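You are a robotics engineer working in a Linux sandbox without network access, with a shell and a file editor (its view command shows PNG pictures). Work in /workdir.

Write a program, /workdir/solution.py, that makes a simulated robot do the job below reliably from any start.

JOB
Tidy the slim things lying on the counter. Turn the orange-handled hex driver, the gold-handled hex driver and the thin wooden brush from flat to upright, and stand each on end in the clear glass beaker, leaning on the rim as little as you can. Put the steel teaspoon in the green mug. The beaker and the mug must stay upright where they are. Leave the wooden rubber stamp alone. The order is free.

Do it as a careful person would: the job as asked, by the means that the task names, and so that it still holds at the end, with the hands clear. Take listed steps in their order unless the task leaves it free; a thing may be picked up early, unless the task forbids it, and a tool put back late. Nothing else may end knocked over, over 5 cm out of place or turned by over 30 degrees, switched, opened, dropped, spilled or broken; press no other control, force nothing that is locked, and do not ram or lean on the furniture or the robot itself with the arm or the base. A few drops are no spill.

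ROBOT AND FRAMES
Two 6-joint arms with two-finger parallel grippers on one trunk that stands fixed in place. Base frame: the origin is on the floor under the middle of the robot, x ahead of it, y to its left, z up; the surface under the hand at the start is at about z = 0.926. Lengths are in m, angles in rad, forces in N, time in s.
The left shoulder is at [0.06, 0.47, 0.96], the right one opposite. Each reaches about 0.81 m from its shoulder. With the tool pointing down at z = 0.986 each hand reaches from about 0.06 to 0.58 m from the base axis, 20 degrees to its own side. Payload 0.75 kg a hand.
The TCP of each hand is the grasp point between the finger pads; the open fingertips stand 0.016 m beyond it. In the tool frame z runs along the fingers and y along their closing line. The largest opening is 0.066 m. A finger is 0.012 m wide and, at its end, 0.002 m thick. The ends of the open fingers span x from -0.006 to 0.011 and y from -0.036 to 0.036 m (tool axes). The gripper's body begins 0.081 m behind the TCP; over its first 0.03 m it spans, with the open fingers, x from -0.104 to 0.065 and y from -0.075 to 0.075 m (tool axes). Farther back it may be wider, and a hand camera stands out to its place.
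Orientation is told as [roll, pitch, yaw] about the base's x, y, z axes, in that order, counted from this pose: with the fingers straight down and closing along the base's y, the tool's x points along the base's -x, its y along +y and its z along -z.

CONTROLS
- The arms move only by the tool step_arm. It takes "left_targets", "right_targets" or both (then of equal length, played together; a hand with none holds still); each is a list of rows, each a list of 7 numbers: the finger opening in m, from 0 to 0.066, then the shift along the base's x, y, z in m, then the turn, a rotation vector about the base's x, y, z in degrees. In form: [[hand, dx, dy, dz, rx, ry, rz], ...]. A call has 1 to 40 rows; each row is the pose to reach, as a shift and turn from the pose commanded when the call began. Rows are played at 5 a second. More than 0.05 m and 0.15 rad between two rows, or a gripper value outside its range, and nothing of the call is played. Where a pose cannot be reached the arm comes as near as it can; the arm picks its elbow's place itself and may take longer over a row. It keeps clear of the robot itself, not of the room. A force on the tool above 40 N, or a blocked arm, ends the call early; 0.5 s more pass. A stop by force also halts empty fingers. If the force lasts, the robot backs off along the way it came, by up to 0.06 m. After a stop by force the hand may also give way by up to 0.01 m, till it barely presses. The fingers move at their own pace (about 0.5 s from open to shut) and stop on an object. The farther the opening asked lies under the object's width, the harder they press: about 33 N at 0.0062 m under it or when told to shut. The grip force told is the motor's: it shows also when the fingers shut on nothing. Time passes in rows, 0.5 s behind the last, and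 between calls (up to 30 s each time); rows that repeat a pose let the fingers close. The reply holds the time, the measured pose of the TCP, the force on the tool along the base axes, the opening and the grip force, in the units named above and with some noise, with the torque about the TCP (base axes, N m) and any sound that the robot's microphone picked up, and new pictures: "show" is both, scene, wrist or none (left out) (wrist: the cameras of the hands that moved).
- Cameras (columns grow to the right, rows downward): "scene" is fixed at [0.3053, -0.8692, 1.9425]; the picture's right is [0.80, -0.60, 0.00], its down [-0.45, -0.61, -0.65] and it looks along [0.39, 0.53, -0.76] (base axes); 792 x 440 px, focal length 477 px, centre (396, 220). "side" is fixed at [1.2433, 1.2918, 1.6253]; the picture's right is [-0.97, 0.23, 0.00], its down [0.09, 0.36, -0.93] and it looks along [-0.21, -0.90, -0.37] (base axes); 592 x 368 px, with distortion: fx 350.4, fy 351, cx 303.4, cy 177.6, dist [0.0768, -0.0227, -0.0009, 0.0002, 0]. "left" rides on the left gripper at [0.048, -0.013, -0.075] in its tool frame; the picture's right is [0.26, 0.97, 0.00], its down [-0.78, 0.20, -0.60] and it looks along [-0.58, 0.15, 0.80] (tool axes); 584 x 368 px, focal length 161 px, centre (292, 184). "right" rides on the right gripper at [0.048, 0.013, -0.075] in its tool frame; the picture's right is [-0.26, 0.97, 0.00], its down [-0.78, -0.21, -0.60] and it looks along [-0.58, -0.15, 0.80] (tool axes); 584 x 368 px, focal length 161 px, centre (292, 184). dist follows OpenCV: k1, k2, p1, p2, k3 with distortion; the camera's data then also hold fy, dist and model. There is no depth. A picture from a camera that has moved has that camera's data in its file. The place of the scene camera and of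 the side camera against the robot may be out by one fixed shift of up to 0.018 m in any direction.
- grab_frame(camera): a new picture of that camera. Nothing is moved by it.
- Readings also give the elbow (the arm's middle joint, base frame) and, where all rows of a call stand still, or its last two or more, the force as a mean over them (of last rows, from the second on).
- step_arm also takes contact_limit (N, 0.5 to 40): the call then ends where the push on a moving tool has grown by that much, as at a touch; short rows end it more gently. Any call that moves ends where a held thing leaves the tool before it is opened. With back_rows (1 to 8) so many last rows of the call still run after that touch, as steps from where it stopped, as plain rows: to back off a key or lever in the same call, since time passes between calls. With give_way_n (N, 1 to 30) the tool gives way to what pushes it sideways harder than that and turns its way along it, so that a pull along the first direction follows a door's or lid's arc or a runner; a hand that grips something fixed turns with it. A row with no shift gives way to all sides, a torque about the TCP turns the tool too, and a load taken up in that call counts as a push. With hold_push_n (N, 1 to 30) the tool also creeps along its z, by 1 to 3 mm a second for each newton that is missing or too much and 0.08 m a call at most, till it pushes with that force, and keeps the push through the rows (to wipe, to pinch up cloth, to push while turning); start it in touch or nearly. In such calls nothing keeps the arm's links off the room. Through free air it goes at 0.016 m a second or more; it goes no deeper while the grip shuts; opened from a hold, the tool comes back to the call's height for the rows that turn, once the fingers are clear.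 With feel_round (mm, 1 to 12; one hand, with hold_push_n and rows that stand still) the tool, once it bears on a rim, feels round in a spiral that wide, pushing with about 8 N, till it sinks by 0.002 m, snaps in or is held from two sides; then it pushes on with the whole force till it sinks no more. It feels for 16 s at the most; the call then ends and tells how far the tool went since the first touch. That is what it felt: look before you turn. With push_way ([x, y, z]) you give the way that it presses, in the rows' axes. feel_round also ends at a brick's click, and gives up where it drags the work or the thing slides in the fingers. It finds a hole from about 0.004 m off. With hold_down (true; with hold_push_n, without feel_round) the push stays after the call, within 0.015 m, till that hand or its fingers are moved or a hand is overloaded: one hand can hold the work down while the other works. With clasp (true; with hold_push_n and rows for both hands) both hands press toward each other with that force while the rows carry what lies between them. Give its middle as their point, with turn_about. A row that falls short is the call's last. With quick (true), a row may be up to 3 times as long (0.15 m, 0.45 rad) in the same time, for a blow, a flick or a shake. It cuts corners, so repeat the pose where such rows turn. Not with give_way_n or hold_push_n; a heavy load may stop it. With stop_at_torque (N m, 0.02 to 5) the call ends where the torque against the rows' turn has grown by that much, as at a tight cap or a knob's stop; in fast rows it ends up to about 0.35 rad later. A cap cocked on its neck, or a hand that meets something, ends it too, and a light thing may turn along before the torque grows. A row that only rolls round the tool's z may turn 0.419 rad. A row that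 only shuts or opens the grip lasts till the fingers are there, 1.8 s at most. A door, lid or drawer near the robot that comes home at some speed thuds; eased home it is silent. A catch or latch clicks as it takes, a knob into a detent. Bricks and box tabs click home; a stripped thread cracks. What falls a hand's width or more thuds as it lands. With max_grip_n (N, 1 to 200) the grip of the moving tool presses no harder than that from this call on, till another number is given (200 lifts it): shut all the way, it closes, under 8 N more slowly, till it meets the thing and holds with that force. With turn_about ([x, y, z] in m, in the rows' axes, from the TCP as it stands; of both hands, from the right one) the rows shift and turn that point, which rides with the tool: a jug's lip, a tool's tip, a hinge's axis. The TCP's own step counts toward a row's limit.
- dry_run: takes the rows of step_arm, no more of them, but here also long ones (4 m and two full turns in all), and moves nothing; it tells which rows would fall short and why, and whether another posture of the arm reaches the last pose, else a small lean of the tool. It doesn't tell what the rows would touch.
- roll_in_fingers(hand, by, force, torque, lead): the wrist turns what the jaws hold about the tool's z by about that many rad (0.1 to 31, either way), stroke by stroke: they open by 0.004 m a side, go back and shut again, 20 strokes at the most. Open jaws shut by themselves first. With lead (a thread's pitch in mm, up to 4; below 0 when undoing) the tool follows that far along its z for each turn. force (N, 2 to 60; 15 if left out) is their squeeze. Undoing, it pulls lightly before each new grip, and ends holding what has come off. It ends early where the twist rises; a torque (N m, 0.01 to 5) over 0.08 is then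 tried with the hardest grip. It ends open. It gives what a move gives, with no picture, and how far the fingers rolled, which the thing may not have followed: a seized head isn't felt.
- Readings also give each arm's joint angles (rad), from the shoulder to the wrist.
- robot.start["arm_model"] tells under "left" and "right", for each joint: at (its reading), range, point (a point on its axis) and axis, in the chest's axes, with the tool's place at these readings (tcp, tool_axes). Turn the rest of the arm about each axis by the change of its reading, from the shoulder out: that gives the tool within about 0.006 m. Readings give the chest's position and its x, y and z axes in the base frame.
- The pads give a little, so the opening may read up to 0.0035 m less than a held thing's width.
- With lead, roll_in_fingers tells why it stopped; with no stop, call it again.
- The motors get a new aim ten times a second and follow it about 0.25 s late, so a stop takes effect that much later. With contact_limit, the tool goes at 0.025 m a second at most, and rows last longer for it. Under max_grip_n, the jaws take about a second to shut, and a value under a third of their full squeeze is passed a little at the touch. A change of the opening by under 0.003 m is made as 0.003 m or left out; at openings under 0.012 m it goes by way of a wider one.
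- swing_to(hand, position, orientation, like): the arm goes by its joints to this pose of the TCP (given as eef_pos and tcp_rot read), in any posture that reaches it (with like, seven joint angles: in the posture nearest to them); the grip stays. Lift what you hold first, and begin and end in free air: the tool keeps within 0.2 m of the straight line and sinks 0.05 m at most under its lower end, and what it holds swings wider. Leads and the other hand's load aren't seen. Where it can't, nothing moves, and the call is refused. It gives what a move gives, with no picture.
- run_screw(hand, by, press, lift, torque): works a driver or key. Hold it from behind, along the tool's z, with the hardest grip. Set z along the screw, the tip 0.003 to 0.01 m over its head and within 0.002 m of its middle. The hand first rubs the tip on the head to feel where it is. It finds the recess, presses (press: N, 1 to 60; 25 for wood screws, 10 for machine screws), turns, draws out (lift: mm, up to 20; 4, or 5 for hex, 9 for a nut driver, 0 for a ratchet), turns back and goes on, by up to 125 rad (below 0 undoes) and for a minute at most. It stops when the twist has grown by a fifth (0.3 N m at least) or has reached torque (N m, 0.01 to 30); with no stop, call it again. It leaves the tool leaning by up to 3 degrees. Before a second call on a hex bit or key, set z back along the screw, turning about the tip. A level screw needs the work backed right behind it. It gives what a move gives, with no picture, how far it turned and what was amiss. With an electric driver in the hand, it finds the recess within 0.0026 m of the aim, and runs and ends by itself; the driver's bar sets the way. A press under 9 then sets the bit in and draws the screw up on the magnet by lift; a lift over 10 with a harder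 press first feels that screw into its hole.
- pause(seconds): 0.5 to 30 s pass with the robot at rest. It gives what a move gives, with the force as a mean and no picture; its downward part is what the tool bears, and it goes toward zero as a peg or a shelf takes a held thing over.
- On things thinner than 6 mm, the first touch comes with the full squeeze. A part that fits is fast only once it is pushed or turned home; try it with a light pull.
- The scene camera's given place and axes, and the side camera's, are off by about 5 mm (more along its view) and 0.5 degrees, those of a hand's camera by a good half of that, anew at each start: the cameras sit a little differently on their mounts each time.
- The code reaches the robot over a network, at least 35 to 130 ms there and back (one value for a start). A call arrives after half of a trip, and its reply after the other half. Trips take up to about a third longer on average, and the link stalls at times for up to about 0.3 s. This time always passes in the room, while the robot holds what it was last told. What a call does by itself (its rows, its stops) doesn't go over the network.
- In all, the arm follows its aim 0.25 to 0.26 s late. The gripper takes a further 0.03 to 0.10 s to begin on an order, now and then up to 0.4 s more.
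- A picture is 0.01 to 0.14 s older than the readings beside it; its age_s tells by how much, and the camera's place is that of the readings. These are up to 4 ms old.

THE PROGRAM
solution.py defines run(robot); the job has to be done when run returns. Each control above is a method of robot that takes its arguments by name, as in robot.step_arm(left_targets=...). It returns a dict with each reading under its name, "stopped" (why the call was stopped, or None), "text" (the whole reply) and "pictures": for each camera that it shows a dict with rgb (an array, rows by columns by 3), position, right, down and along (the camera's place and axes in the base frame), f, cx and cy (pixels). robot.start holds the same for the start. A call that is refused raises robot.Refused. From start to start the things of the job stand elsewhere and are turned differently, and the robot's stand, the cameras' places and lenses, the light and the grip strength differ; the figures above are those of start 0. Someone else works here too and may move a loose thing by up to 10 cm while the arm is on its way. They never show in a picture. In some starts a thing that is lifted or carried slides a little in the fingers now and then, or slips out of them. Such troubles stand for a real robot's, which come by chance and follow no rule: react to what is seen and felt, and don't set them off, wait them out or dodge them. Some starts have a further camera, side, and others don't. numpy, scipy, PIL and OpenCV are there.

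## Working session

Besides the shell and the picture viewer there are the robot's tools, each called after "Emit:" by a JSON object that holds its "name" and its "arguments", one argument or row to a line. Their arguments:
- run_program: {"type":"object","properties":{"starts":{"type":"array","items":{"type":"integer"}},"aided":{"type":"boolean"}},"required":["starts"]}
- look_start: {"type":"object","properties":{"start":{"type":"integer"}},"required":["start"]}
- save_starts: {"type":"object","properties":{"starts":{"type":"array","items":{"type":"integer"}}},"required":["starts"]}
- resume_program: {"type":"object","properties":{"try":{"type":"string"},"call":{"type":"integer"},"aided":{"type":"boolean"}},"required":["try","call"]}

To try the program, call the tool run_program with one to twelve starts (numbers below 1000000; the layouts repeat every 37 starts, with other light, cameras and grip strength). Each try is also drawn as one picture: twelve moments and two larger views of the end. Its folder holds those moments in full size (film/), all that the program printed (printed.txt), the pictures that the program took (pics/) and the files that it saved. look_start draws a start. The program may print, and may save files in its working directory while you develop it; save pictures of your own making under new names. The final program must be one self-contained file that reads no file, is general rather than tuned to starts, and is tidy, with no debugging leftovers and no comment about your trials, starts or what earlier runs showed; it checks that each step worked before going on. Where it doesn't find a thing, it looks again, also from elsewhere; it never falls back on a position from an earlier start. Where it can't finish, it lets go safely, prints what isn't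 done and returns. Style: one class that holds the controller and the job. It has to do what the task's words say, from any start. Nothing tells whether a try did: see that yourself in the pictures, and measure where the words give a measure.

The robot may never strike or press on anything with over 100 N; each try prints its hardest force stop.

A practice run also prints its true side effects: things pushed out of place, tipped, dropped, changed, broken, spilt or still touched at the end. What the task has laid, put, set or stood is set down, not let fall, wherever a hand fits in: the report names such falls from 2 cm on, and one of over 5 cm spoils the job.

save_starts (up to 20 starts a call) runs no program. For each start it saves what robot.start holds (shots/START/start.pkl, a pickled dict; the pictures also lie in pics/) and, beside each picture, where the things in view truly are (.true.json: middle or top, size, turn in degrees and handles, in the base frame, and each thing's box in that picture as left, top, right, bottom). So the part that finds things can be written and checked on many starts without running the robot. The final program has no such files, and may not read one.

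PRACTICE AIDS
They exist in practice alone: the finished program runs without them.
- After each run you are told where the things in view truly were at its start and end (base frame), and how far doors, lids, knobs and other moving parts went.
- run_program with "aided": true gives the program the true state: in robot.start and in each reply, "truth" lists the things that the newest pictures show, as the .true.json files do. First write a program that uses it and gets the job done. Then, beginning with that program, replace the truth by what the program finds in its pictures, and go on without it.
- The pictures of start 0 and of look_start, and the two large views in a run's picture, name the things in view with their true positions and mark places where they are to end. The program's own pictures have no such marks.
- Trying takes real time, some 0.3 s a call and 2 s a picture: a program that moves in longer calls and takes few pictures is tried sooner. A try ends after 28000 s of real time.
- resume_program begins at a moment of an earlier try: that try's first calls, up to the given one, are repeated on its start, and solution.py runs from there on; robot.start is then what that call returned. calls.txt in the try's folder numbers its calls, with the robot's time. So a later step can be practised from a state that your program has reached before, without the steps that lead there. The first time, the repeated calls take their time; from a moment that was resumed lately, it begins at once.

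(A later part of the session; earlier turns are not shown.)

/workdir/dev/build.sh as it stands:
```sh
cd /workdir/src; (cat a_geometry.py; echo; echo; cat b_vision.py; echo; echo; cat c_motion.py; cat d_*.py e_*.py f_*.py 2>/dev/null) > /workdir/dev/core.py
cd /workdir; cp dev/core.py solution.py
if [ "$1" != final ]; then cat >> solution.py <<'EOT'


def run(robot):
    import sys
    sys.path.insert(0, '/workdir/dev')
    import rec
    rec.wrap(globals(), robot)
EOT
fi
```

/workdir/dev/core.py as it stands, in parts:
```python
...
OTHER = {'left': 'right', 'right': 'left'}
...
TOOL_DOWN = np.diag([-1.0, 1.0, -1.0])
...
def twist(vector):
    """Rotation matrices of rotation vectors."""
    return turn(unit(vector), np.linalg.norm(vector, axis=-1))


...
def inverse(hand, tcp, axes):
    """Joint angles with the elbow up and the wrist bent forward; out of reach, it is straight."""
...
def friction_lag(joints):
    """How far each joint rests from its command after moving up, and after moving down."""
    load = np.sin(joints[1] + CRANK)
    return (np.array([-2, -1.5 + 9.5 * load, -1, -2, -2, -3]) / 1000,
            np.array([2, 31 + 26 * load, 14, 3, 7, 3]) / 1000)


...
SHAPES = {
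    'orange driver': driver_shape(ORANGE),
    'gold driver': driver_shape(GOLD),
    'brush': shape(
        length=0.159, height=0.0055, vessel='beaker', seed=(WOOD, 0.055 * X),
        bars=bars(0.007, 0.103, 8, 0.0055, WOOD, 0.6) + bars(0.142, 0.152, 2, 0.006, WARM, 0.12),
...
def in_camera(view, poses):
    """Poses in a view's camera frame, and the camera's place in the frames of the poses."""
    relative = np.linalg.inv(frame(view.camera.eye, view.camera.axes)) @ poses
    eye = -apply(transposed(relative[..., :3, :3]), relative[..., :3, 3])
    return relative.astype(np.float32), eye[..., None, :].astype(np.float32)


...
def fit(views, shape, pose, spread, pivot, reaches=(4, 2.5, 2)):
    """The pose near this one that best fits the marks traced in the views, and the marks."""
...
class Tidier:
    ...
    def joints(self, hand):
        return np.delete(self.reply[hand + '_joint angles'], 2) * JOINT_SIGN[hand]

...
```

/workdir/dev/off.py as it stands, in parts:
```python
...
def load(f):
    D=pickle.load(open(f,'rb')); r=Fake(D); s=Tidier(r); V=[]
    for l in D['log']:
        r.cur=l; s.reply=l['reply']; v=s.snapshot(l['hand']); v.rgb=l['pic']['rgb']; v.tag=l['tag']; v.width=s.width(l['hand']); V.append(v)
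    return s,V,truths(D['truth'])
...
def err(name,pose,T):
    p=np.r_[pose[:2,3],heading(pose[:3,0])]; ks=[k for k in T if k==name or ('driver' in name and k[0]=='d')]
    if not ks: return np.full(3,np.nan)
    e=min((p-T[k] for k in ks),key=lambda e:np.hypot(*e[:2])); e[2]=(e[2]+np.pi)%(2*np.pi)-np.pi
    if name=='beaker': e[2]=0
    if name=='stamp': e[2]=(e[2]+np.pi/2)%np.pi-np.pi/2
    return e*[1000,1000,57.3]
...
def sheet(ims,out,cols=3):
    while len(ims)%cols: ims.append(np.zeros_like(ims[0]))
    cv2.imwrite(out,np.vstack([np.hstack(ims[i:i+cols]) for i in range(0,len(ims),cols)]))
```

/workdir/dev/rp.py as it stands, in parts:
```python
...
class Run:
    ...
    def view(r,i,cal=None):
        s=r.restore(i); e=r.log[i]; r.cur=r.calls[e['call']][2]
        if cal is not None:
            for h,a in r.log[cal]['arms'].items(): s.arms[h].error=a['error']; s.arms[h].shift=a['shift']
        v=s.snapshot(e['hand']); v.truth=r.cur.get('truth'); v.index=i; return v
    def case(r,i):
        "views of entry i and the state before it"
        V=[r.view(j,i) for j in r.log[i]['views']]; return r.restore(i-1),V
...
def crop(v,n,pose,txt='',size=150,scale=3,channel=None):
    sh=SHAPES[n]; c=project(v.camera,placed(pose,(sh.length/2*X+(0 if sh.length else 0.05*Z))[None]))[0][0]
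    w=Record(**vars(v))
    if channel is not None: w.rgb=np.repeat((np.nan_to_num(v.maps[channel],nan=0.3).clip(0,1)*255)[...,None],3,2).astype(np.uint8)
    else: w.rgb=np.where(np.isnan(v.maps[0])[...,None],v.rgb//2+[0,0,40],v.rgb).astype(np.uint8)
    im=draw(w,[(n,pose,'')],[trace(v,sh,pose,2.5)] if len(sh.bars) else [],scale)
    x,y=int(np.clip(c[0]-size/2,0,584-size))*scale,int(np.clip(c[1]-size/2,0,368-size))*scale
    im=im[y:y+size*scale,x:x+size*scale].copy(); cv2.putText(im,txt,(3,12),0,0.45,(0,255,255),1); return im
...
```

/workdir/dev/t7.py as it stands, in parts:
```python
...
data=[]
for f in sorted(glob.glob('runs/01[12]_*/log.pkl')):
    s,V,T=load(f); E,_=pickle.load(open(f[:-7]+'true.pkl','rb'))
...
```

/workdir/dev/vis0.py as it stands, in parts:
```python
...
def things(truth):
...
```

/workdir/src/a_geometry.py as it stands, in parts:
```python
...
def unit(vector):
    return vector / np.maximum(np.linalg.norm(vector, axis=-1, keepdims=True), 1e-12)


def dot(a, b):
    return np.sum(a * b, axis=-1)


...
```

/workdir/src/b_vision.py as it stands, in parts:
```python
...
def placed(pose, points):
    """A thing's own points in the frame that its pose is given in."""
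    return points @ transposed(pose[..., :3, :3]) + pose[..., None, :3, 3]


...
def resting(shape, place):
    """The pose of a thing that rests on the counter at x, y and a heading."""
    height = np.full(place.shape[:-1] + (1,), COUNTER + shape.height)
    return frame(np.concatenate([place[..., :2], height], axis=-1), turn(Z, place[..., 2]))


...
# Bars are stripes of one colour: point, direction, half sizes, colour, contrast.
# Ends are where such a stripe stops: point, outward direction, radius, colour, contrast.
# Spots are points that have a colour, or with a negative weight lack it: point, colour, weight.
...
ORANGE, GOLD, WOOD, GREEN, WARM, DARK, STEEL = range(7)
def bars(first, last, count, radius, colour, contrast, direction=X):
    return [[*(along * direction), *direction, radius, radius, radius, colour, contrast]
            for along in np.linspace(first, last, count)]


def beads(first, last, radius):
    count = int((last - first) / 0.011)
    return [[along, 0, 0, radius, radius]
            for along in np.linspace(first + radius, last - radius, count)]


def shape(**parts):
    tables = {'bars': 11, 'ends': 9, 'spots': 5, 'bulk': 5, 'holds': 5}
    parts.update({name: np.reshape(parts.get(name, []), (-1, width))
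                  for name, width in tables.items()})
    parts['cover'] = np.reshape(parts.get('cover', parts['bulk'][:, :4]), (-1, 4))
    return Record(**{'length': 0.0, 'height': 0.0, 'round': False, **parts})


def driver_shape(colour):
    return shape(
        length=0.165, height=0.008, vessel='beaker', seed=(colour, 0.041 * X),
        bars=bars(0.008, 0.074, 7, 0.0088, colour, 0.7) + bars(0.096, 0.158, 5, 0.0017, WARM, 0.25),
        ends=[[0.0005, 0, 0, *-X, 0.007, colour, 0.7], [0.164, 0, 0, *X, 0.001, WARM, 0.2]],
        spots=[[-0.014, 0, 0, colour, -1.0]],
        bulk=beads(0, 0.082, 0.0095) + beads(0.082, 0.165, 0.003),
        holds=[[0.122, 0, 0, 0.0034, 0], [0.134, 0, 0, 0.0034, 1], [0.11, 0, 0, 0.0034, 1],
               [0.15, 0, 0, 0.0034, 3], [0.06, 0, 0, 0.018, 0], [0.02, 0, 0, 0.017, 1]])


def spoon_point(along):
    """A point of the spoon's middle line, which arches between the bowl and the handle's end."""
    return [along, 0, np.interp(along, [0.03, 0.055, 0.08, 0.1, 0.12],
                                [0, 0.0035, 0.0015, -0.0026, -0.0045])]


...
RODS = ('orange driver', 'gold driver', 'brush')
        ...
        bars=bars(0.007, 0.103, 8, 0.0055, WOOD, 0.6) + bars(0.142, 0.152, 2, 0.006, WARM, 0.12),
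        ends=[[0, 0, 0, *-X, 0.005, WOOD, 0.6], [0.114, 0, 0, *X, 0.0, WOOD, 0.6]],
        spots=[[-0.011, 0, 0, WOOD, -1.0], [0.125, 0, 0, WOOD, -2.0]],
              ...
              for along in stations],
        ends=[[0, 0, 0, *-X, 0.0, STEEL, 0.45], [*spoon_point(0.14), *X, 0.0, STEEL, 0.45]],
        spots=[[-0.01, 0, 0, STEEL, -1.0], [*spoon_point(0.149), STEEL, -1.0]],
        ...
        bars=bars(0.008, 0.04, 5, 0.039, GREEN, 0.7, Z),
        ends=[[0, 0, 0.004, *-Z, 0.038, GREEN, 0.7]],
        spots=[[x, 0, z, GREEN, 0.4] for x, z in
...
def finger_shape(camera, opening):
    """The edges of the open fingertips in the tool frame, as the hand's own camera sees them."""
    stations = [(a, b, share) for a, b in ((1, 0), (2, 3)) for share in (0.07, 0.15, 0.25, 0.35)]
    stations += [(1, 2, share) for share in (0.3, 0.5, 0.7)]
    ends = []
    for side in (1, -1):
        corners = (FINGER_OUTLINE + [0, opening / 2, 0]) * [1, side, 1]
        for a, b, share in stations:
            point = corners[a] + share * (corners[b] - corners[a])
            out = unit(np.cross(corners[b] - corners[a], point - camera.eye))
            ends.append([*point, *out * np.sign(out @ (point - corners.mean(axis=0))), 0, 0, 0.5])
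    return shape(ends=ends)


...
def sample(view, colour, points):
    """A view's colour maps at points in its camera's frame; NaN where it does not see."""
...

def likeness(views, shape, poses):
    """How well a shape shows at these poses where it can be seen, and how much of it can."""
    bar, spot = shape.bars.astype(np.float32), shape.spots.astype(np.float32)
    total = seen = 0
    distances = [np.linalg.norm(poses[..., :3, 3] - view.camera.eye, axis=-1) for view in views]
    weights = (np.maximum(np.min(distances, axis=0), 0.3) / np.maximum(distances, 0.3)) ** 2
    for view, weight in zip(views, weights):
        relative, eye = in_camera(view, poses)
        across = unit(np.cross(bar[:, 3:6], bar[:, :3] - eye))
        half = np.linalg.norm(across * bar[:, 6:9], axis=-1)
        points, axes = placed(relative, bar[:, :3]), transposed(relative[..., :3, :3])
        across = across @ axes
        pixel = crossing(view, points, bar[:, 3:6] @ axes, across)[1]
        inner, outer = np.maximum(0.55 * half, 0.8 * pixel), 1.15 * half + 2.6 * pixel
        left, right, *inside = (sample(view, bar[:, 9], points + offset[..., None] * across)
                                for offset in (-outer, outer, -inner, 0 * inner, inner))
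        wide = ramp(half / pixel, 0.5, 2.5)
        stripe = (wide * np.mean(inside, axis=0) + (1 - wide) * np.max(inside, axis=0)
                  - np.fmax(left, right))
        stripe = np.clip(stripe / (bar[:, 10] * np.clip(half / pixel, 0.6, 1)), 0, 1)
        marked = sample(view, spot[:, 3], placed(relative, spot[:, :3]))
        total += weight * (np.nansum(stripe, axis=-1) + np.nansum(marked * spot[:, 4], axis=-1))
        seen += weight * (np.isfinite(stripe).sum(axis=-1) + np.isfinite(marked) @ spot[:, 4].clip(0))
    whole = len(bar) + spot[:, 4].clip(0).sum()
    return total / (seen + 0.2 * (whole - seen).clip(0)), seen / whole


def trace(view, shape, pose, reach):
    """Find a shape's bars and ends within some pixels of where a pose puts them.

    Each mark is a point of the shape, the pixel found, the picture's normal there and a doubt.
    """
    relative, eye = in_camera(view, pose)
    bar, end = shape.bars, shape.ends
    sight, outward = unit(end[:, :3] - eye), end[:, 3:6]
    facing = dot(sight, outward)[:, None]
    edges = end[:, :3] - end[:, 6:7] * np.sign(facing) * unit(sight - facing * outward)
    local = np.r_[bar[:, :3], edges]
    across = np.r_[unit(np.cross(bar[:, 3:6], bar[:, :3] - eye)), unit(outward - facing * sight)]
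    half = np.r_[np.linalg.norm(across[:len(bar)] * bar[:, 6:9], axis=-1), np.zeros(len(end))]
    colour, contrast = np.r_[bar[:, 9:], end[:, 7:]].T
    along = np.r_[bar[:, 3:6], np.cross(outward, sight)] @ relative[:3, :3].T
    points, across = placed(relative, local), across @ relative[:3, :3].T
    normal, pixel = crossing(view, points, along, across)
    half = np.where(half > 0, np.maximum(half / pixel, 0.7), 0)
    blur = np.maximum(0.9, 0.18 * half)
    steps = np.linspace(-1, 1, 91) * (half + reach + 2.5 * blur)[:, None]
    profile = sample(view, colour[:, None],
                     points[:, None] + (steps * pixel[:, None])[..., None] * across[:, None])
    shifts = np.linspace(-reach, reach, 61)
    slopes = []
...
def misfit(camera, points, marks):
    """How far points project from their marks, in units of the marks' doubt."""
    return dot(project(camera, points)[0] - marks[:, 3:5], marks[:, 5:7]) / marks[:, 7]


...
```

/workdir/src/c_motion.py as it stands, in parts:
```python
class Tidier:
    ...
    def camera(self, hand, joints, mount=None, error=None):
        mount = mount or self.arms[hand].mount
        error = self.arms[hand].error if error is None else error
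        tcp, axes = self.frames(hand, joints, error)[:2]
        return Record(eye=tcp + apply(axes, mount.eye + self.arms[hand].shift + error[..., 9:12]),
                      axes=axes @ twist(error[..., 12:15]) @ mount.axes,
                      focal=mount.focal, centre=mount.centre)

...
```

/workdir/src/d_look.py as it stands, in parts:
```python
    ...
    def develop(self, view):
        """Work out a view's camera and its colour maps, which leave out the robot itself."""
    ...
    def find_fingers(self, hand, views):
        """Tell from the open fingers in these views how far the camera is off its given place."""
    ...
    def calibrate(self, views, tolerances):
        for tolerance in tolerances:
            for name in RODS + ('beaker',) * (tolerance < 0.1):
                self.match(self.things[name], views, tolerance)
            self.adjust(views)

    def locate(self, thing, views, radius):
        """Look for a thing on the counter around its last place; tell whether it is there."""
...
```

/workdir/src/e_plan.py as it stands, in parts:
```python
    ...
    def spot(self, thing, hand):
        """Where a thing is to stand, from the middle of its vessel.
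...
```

View /workdir/dev/a.png

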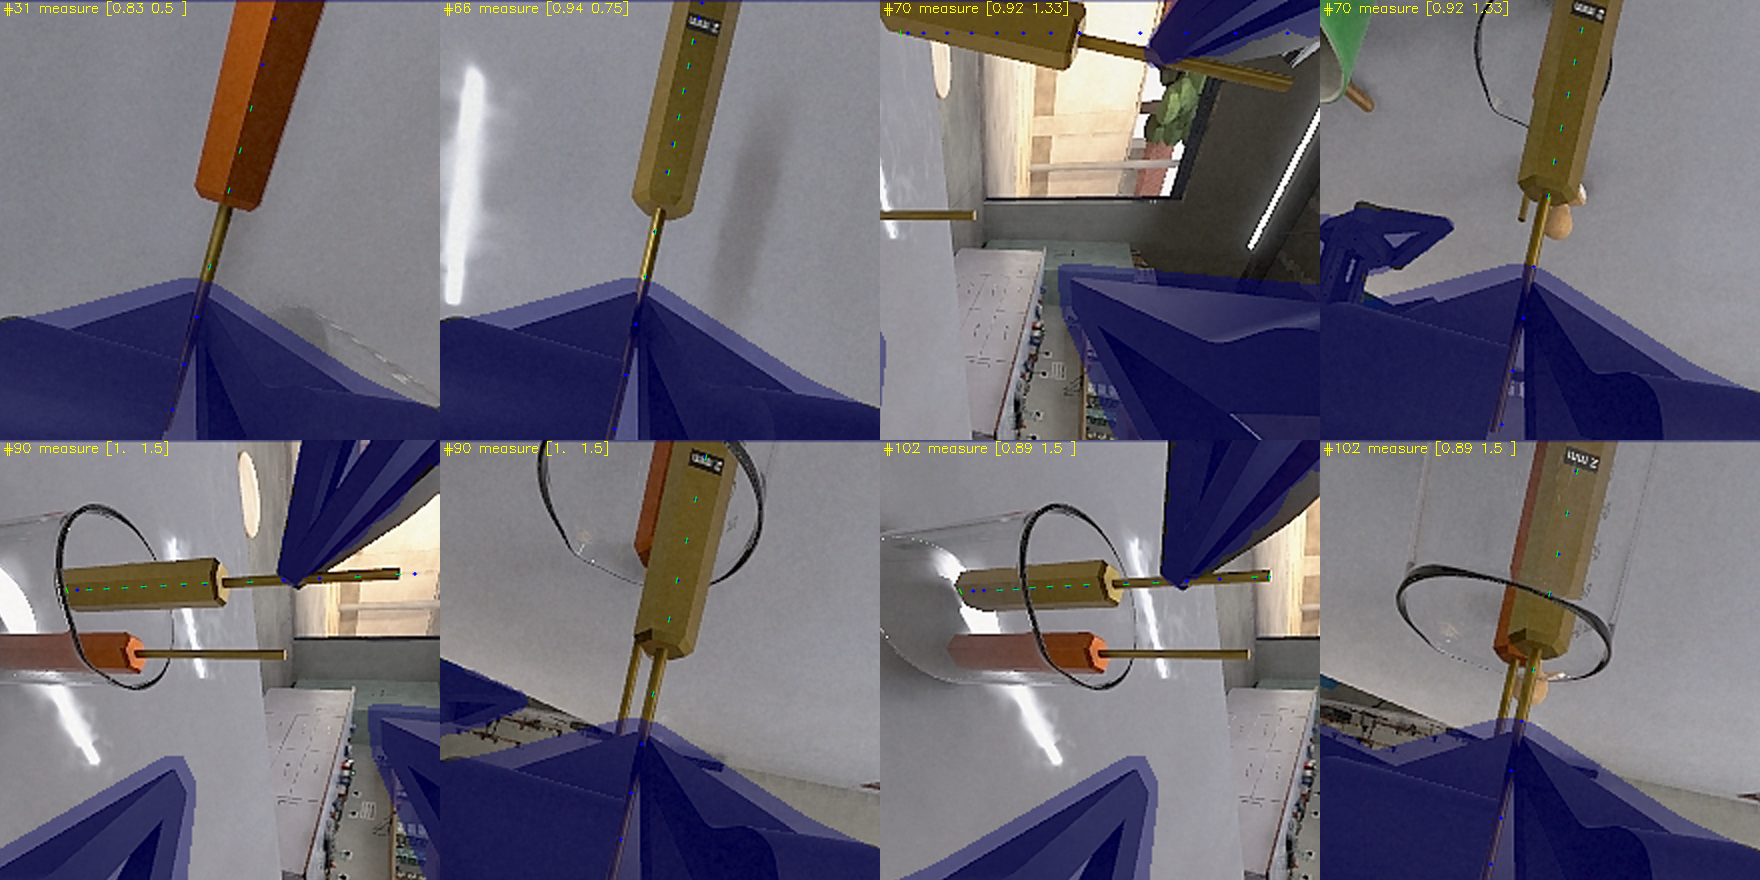

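```bash
cd /workdir; cat > dev/fric.py <<'EOF'
from rp import *
def moves(r):
    cmd={}; prev={}; out=[]
    for name,k,rep,e in r.calls:
        if e: continue
        if name=='swing_to':
            h=k['hand']; cmd[h]=(np.array(k['position']),Rotation.from_euler('xyz',k['orientation']).as_matrix()@TOOL_DOWN); r.s.reply=rep; prev[h]=r.s.joints(h)
        if name=='step_arm':
            for h in OTHER:
                if h+'_targets' in k:
                    rows=np.array(k[h+'_targets']); p0,R0=cmd[h]; P=p0+rows[:,1:4]; R=twist(np.radians(rows[:,4:]))@R0
                    C=inverse(h,np.r_[[p0],P],np.r_[[R0],R]); cmd[h]=(P[-1],R[-1]); r.s.reply=rep; q=r.s.joints(h)
                    out.append(Record(h=h,C=C,q=q,dq=q-prev[h],lag=q-C[-1],n=len(rows),stopped=rep['stopped'])); prev[h]=q
    return out
if __name__=='__main__':
    r=Run(sys.argv[1])
    for m in moves(r):
        if m.h=='left' and m.n>2:
            d=np.sign(m.C[-1]-m.C[max(0,len(m.C)-4)]); ri,fa=friction_lag(m.q); mod=np.where(d>0,ri,fa)
            print('%2d'%m.n,' '.join('%s%5.1f(%4.0f)'%('-0+'[int(d[j])+1],(m.lag[j]-mod[j])*1e3,m.dq[j]*1e3) for j in (0,1,2,4)),m.q[[1,2,4]].round(2))
EOF
export OMP_NUM_THREADS=1; python dev/fric.py 013
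```

```text
 8 + -0.0(   3) - -3.9(-167) +  2.0(  17) - -3.0(-404) [-0.5  1.6  1.5]
19 -  3.2(-616) +  2.3( 462) -  1.5(-244) - -3.2(-488) [-0.04  1.36  1.01]
40 -  3.2(-281) + -4.4( 323) - 10.3(-433) + -6.1( 293) [0.28 0.92 1.3 ]
 7 -  2.3( -38) +  1.7(  49) - -3.8( -72) +  3.8(  49) [0.33 0.85 1.35]
40 -  2.7( -58) + -2.2( 216) -  8.2(-174) - -7.6(-470) [0.55 0.68 0.88]
 6 -  1.8(  -7) +  0.5(  25) -  1.8( -25) - -1.5( -41) [0.57 0.65 0.84]
22 + -5.0( 995) - -3.9(-1075) + -1.0( 945) +  3.0( 663) [-0.5  1.6  1.5]
13 -  1.2(-302) + 14.3(1080) --25.1(-1054) + 16.1( 234) [0.58 0.55 1.74]
31 - -0.4(-489) - -0.7(-864) +  1.2(1391) - -6.2(-678) [-0.29  1.94  1.06]
34 + -2.0( 646) +  0.9( 260) +  2.5(-327) + -4.4( -66) [-0.03  1.61  0.99]
13 -  3.0(-759) + -1.1( 372) -  2.9(-717) + -2.5( 499) [0.34 0.89 1.49]
15 + -5.0( 904) - -2.9(-847) + -1.0( 707) + 10.0(  18) [-0.5   1.6   1.51]
24 -  0.2(-593) +  1.7( 958) -  3.7(-410) - -2.4(-359) [0.45 1.2  1.15]
 6 - -1.2(  -2) +  1.0(  43) + -2.4(  19) - -0.6( -67) [0.49 1.22 1.08]
 4 - -3.0(   2) +  1.9(  30) +  1.3(   4) - -1.3( -39) [0.52 1.23 1.04]
 5 -  3.9(   0) + -2.9(   5) + -1.7(   9) -  1.8( -17) [0.52 1.23 1.03]
 3 0  3.9(  -2) --48.6(   0) - -0.4(  -2) +  3.0(   5) [0.52 1.23 1.03]
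 9 + -1.0(   0) -  2.7( -47) - -0.3( -99) +  0.6( 149) [0.48 1.13 1.18]
27 - -1.6( 145) +  0.8(-236) +  4.8( 186) + -2.4(-397) [0.24 1.32 0.78]
 9 +  0.8( 131) +  0.5( 152) +  3.9( -36) + -0.6( 271) [0.39 1.28 1.05]
11 -  2.2( -92) +  4.8(  91) - -3.7(-150) - -1.2( -89) [0.48 1.13 0.96]
12 - -0.8(  -2) + -3.5(  19) + 11.5( 155) - -7.2( -21) [0.5  1.29 0.94]
 8 +  1.0(   2) +  1.0(  31) + -1.9(  68) + -0.2(   2) [0.54 1.35 0.95]
 4 -  0.2(   0) + -3.3(   8) +  2.8(  15) +  0.1(   1) [0.55 1.38 0.95]
11 + -1.9(  89) - -1.1( -86) + -2.3( 122) + -5.5(  82) [0.47 1.49 1.03]
24 -  1.7( -96) - -2.2(-457) +  0.1( 407) +  3.6(-272) [0.01 1.9  0.76]
 6 +  0.1(  23) + -0.6(  71) +  2.0(   7) - -0.8( -82) [0.08 1.91 0.67]
 4 + -1.5(   8) + -1.1(  36) - -1.9(   1) - -7.0( -51) [0.12 1.9  0.63]
 4 + -3.2(   2) + -2.2(   2) + -2.3(  12) - -5.6( -25) [0.13 1.91 0.61]
 3 0 -5.4(   5) - -7.8(  -9) - -2.8(  -4) - -4.0(   7) [0.12 1.91 0.62]
 9 -  1.7( -17) -  1.7( -93) - -0.1( -63) + -1.9( 150) [0.02 1.85 0.77]
38 -  1.9(-318) +  1.0( 229) -  0.4(-803) +  4.2( 253) [0.25 1.04 1.02]
 9 -  1.2( -49) + -3.0(  54) +  6.5(  41) - -5.6(-183) [0.31 1.09 0.84]
 5 -  2.2( -10) -  0.4( -87) +  7.6( 164) - -6.3(-199) [0.22 1.25 0.64]
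 4 -  2.4(  -2) -  2.4( -40) +  1.9(  92) - -2.6(-106) [0.18 1.33 0.55]
11 -  1.6(  -2) +  1.3(   6) +  4.0( 179) - -1.3(-163) [0.19 1.51 0.39]
 3 +  4.5(   0) + -0.1(   1) +  6.3(  17) - -6.5( -25) [0.19 1.52 0.37]
 9 +  1.2(   3) +  1.3(  25) +  4.2( 101) - -4.6(-110) [0.22 1.62 0.27]
 4 -  0.7(  -3) -  0.7(   0) -  3.7( -25) +  0.1(  26) [0.21 1.6  0.3 ]
 3 + -0.7(   4) +  3.0(   4) + -0.3(  17) - -0.1( -25) [0.22 1.61 0.29]
 4 + -0.7(   1) -  0.7(  -2) -  2.9( -10) +  3.0(  14) [0.21 1.6  0.3 ]
 4 -  3.4(   0) +  0.2(   6) +  5.2(  18) - -7.8( -16) [0.22 1.61 0.28]
 3 +  0.2(   3) + -0.2(   5) + -1.6(   9) - -6.3( -21) [0.22 1.62 0.27]
 3 -  0.1(  -3) + -1.7(   0) + -5.2(   1) - -6.5(   3) [0.22 1.62 0.27]
11 -  1.4( -29) -  0.9(-153) + -2.2( 122) +  1.2(  43) [0.07 1.75 0.3 ]
17 +-10.0( 810) - -5.9(-578) -  4.0(-148) + -3.0(1192) [-0.51  1.6   1.5 ]
```

```bash
cd /workdir; python - <<'EOF'
def sub(f,a,b,n=1):
    s=open(f).read(); assert a in s,(f,a); open(f,'w').write(s.replace(a,b) if n==0 else s.replace(a,b,n))
A,B,C,D,E,F=['src/'+x for x in('a_geometry.py','b_vision.py','c_motion.py','d_look.py','e_plan.py','f_job.py')]
sub(B,"# Ends are where such a stripe stops: point, outward direction, radius, colour, contrast.","# Ends are where a stripe stops: point, outward direction, radius, offset aside, colour, contrast.")
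sub(B,"'ends': 9","'ends': 10")
sub(B,"        ends=[[0.0005, 0, 0, *-X, 0.007, colour, 0.7], [0.164, 0, 0, *X, 0.001, WARM, 0.2]],","""        ends=[[along, 0, 0, *out, 0.0062, aside, colour, 0.7]
              for along, out in ((0.0005, -X), (0.084, X)) for aside in (-0.004, 0.004)
              ] + [[0.164, 0, 0, *X, 0.001, 0, WARM, 0.2]],""")
sub(B,"ends=[[0, 0, 0, *-X, 0.005, WOOD, 0.6], [0.114, 0, 0, *X, 0.0, WOOD, 0.6]],","ends=[[0, 0, 0, *-X, 0.005, 0, WOOD, 0.6], [0.114, 0, 0, *X, 0, 0, WOOD, 0.6]],")
sub(B,"ends=[[0, 0, 0, *-X, 0.0, STEEL, 0.45], [*spoon_point(0.14), *X, 0.0, STEEL, 0.45]],","ends=[[0, 0, 0, *-X, 0, 0, STEEL, 0.45], [*spoon_point(0.14), *X, 0, 0, STEEL, 0.45]],")
sub(B,"ends=[[0, 0, 0.004, *-Z, 0.038, GREEN, 0.7]],","ends=[[0, 0, 0.004, *-Z, 0.038, 0, GREEN, 0.7]],")
sub(B,"0, 0, 0.5])\n    return shape(ends=ends)","0, 0, 0, 0.5])\n    return shape(ends=ends)")
sub(B,'''def likeness(views, shape, poses):''','''def end_edges(ends, eye):
    """Where the ends' outlines lie for an eye, the way along them and the way out across them."""
    sight, outward = unit(ends[:, :3] - eye), ends[:, 3:6]
    facing = dot(sight, outward)[..., None]
    away = unit(sight - facing * outward)
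    along = np.cross(outward, away)
    return (ends[:, :3] - ends[:, 6:7] * np.sign(facing) * away + ends[:, 7:8] * along,
            along, unit(outward - facing * sight))


def likeness(views, shape, poses):''')
sub(B,"    bar, spot = shape.bars.astype(np.float32), shape.spots.astype(np.float32)\n","    bar, end, spot = (part.astype(np.float32) for part in (shape.bars, shape.ends, shape.spots))\n    worth = np.r_[np.ones(len(bar)), np.full(len(end), 0.6), spot[:, 4]]\n")
s=open(B).read()
i,j=s.index("        marked = sample(view, spot"),s.index("    return total / (seen")
s=s[:i]+'''        edges, _, out = end_edges(end, eye)
        edges = edges @ axes + relative[..., None, :3, 3]
        out = out @ axes * (0.001 + 1.5 * edges[..., 2:] / view.camera.focal)
        step = sample(view, end[:, 8], edges - out) - sample(view, end[:, 8], edges + out)
        marked = sample(view, spot[:, 3], placed(relative, spot[:, :3]))
        shown = np.concatenate([stripe, np.clip(step / end[:, 9], 0, 1), marked], axis=-1)
        total += weight * (np.nan_to_num(shown) @ worth)
        seen += weight * (np.isfinite(shown) @ worth.clip(0))
    whole = worth.clip(0).sum()
'''+s[j:]
i,j=s.index("    sight, outward = unit(end[:, :3] - eye), end[:, 3:6]"),s.index("    points, across = placed(relative, local)")
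s=s[:i]+'''    edges, edgeways, out = end_edges(end, eye)
    local = np.r_[bar[:, :3], edges]
    across = np.r_[unit(np.cross(bar[:, 3:6], bar[:, :3] - eye)), out]
    half = np.r_[np.linalg.norm(across[:len(bar)] * bar[:, 6:9], axis=-1), np.zeros(len(end))]
    colour, contrast = np.r_[bar[:, 9:], end[:, 8:]].T
    along = np.r_[bar[:, 3:6], edgeways] @ relative[:3, :3].T
'''+s[j:]
open(B,'w').write(s)
EOF
sh dev/build.sh; export OMP_NUM_THREADS=1; cat > dev/t3.py <<'EOF'
from off import *
np.set_printoptions(suppress=True,linewidth=200,legacy='1.25')
def survey(f):
    s,V,T=load(f); W=[v for v in V if v.tag!='wide']
    for h in OTHER: s.find_fingers(h,[v for v in V if v.tag=='wide' and v.hand==h])
    try:
        E,S,C,P=pickle.load(open(f[:-7]+'cal2.pkl','rb')); assert 'cal' not in sys.argv
        for h in OTHER: s.arms[h].error=E[h]
        for v,c in zip(W,C): s.develop(v); v.camera=c
    except (FileNotFoundError,AssertionError):
        for v in W: s.develop(v)
        s.calibrate(W[:6],[0.17]); s.calibrate(W,[0.17,0.06,0.025])
        pickle.dump(({h:s.arms[h].error for h in OTHER},None,[v.camera for v in W],{n:t.pose for n,t in s.things.items()}),open(f[:-7]+'cal2.pkl','wb'))
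    return s,W,T
if __name__=='__main__':
  acc={}
  for f in sorted(glob.glob('runs/01[12]_*/log.pkl')):
    if any(a.isdigit() for a in sys.argv) and f.split('start')[1][:-8] not in sys.argv[1:]: continue
    t=time.time(); s,W,T=survey(f); out=[]
    for n in ('mug', 'beaker', *RODS, 'stamp', 'spoon'):
        th=s.things[n]; ok=s.locate(th,W,0.8); p=th.pose
        out.append(f"{n[:3]} {th.like[0]:.2f} {err(n,p,T).round(0).astype(int).tolist() if ok and (n in T or 'dri' in n) else ok}")
        for v in W if ok and len(th.shape.ends) else []:
            m=trace(v,th.shape,p,4); r=misfit(v.camera,placed(p,m[:,:3]),m); ax=Z if n=='mug' else X
            j=(misfit(v.camera,placed(p,m[:,:3]+1e-4*ax),m)-r)/0.1
            for row,rr,jj in zip(m,r,j):
                if np.linalg.norm(th.shape.bars[:,:3]-row[:3],axis=1).min()>1e-6: acc.setdefault((n[-6:],round(row[:3]@ax,3)),[]).append((rr,jj))
    print(f[14:-8],'%.0fs'%(time.time()-t),' '.join(out).replace(', ',','),flush=True)
  for k in sorted(acc):
    A=np.array(acc[k]); A=A[abs(A[:,1])>0.3]; d=-A[:,0]/A[:,1]; print(k,len(A),np.percentile(d,[25,50,75]).round(1))
EOF
python dev/t3.py cal
```

```text
0 25s mug 0.74 [-6,3,3] bea 0.89 [-8,7,0] ora 0.93 [-10,2,1] gol 0.95 [-12,0,0] bru 1.00 [-6,2,0] sta 0.96 [-1,3,0] spo 0.99 [-3,1,0]
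22 13s mug 0.80 [5,3,107] bea 0.91 [5,-1,0] ora 0.84 [4,1,0] gol 0.94 [0,3,-1] bru 0.98 [4,0,0] sta 0.96 [3,0,0] spo 0.90 [4,3,0]
8 15s mug 0.88 [-1,4,168] bea 0.85 [-8,3,0] ora 0.86 [-3,-1,0] gol 0.88 [-2,4,0] bru 0.99 [-2,6,1] sta 0.95 [-3,1,0] spo 0.76 [-1,1,2]
1 15s mug 0.61 [5,0,-15] bea 0.89 [8,-2,0] ora 0.87 [2,-2,0] gol 0.86 [3,-1,0] bru 1.00 [-1,-4,0] sta 0.95 [-1,-4,0] spo 0.90 [2,-5,0]
10 13s mug 0.74 [-1,1,2] bea 0.78 [4,1,0] ora 0.85 [-1,-3,0] gol 0.83 [2,2,0] bru 0.93 [2,-4,-1] sta 0.92 [2,-4,0] spo 0.82 [1,-4,0]
11 14s mug 0.65 [-10,3,0] bea 0.84 [-14,3,0] ora 0.77 [-13,4,0] gol 0.80 [-13,3,0] bru 0.89 [-8,8,0] sta 0.85 [-11,1,0] spo 0.78 [-7,1,-1]
14 14s mug 0.62 [-2,2,-5] bea 0.92 [-4,4,0] ora 0.85 [0,0,0] gol 0.96 [-3,1,-1] bru 1.00 [-4,-1,-1] sta 0.97 [-4,0,0] spo 0.89 [-1,-1,0]
18 14s mug 0.89 [0,3,-1] bea 0.87 [-1,5,0] ora 0.91 [-4,2,0] gol 0.94 [-4,2,1] bru 1.00 [2,2,0] sta 0.91 [-3,1,0] spo 0.89 [1,1,0]
20 14s mug 0.86 [-3,-4,3] bea 0.88 [4,-5,0] ora 0.84 [0,-5,-1] gol 0.89 [-2,-5,-1] bru 0.98 [-2,-2,0] sta 0.97 [-5,-8,0] spo 0.90 [-4,-5,-1]
26 14s mug 0.94 [-2,4,2] bea 0.94 [-3,6,0] ora 0.89 [-7,0,0] gol 0.89 [-1,0,0] bru 0.98 [0,0,0] sta 0.98 [-5,-1,0] spo 0.98 [-2,2,0]
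28 14s mug 0.84 [-4,-11,-166] bea 0.92 [-3,-14,0] ora 0.92 [-4,-11,0] gol 0.95 [-1,-11,0] bru 0.99 [1,-7,-1] sta 0.93 [-5,-15,0] spo 0.88 [-5,-11,-2]
3 13s mug 0.75 [-4,-4,4] bea 0.87 [-6,-7,0] ora 0.90 [-5,-1,0] gol 0.89 [-1,-2,-1] bru 0.98 [-7,-4,0] sta 0.90 [-2,-6,10] spo 0.96 [-4,-4,0]
31 15s mug 0.60 [6,8,1] bea 0.85 [5,9,0] ora 0.85 [8,4,0] gol 0.89 [2,7,1] bru 1.00 [10,6,0] sta 0.92 [6,4,0] spo 0.65 [128,444,86]
33 14s mug 0.70 [-3,2,-5] bea 0.93 [-2,1,0] ora 0.96 [-7,1,0] gol 0.77 [-4,-4,0] bru 0.98 [-4,0,0] sta 0.96 [-11,-1,0] spo 0.92 [-5,-2,1]
5 14s mug 0.86 [-7,-3,-7] bea 0.83 [-6,1,0] ora 0.89 [-7,-5,0] gol 0.91 [-4,-1,-1] bru 1.00 [-10,-4,0] sta 0.88 [-7,-2,0] spo 0.93 [-5,-5,-1]
('brush', 0.0) 133 [-1.2 -0.4  0.4]
('brush', 0.114) 134 [-0.2  0.8  2.4]
('driver', 0.0) 524 [-1.  -0.3  0.6]
('driver', 0.084) 532 [0.2 1.1 1.9]
('driver', 0.164) 176 [-3.2 -2.5 -1.7]
('mug', 0.004) 132 [-0.7 -0.   0.8]
('spoon', 0.0) 123 [-0.4  0.9  3. ]
('spoon', 0.14) 138 [-1.5 -0.5  0.1]
```

```bash
cd /workdir; export OMP_NUM_THREADS=1; cat > dev/t10.py <<'EOF'
from rp import *
import t3
from scipy.optimize import least_squares
# joint fit of end stations and radii over many views, poses free along the rod
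for nm in RODS[:2]: SHAPES[nm].ends[2:4,0]=0.087
rows=[]
def collect(key,sh,pose,V):
    for v in V:
        rel,eye=in_camera(v,pose); e0=end_edges(sh.ends,eye)[0]; E=sh.ends.copy(); E[:,6]+=1e-4; e1=end_edges(E,eye)[0]
        for m in trace(v,sh,pose,5):
            d=np.linalg.norm(e0-m[:3],axis=1); k=np.argmin(d)
            if d[k]>1e-5: continue
            f=lambda p:misfit(v.camera,placed(pose,p[None]),m[None])[0]
            r=f(e0[k]); rows.append((key,k//2,r,(f(e0[k]+1e-4*X)-r)*10,(f(e1[k])-r)*10))
for f in sorted(glob.glob('runs/01[12]_*/log.pkl'))[:10]:
    s,W,T=t3.survey(f)
    for n in RODS[:2]:
        th=s.things[n]; s.locate(th,W,0.8); collect(f+n,th.shape,th.pose,W)
def solve():
    keys=sorted({r[0] for r in rows}); A=np.zeros((len(rows),len(keys)+4)); b=np.array([r[2] for r in rows])
    for a,r in zip(A,rows):
        a[4+keys.index(r[0])]=r[3]
        if r[1]<2: a[2*r[1]]=r[3]; a[2*r[1]+1]=r[4]
    o=least_squares(lambda x:A@x+b,np.zeros(A.shape[1]),loss='cauchy'); print(len(rows),'foot s,r / shoulder s,r',o.x[:4].round(1),np.median(abs(o.fun)))
solve(); rows=[]
r=Run('013')
for i,e in enumerate(r.log):
    if e['kind'] in('measure','inspect') and len(e['views'])==2 and i not in(70,74):
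        s,V=r.case(i); sh=SHAPES[e['name']]; p=fit(V,sh,e['things'][e['name']][1],np.array([0.004,0.002,0.002,0,0.05,0.05]),0.1,(10,6,3,2))[0]; collect(str(i),sh,p,V)
solve()
EOF
python dev/t10.py
```

```text
858 foot s,r / shoulder s,r [ 1.3 -1.4  1.5 -1.6] 0.6292733428736508
111 foot s,r / shoulder s,r [ 2.8  1.7  1.8 -0.7] 0.4237119768565294
```

```bash
cd /workdir; export OMP_NUM_THREADS=1; python - <<'EOF'
def sub(f,a,b,n=1):
    s=open(f).read(); assert a in s,(f,a); open(f,'w').write(s.replace(a,b) if n==0 else s.replace(a,b,n))
A,B,C,D,E,F=['src/'+x for x in('a_geometry.py','b_vision.py','c_motion.py','d_look.py','e_plan.py','f_job.py')]
sub(B,"*out, 0.0062, aside","*out, 0.0055, aside"); sub(B,"(0.084, X)","(0.087, X)"); sub(B,"[[0.164, 0, 0, *X, 0.001","[[0.1627, 0, 0, *X, 0.001")
sub(B,"bars(0.008, 0.074, 7, 0.0088, colour, 0.7) + bars(0.096, 0.158, 5,","bars(0.009, 0.077, 7, 0.0088, colour, 0.7) + bars(0.099, 0.156, 5,")
sub(B,"beads(0, 0.082, 0.0095) + beads(0.082, 0.165, 0.003)","beads(0, 0.088, 0.0095) + beads(0.087, 0.165, 0.003)")
EOF
sh dev/build.sh; cat > dev/t11.py <<'EOF'
from rp import *
import t3
ims=[]
for st,n in (('011_start22','mug'),('011_start8','mug'),('012_start28','mug'),('012_start31','spoon')):
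    s,W,T=t3.survey(f'runs/{st}/log.pkl'); 
    for k in ('mug', 'beaker', *RODS, 'stamp', 'spoon'): s.locate(s.things[k],W,0.8)
    th=s.things[n]; tp=resting(th.shape,T[n]); 
    if n=='mug': tp[:3,3]=th.pose[:3,3]
    like=[likeness([v],th.shape,tp[None])[1][0]/np.linalg.norm(v.camera.eye-tp[:3,3]) for v in W]
    print(st,likeness(W,th.shape,np.array([tp,th.pose])))
    for i in np.argsort(like)[::-1][:3]:
        ims+=[crop(W[i],n,tp,st,100,3),crop(W[i],n,tp,'',100,3,GREEN if n=='mug' else STEEL)]
sheet(ims,'dev/a.png',6)
EOF
python dev/t11.py
```

```text
011_start22 (array([0.72480344, 0.70399788]), array([3.85236158, 3.79411243]))
011_start8 (array([0.9082399 , 0.84353663]), array([2.02579436, 2.48534257]))
012_start28 (array([0.85046421, 0.80515608]), array([5.25045774, 6.03997929]))
012_start31 (array([0.52300798, 0.56548108]), array([4.72201679, 8.04647565]))
```

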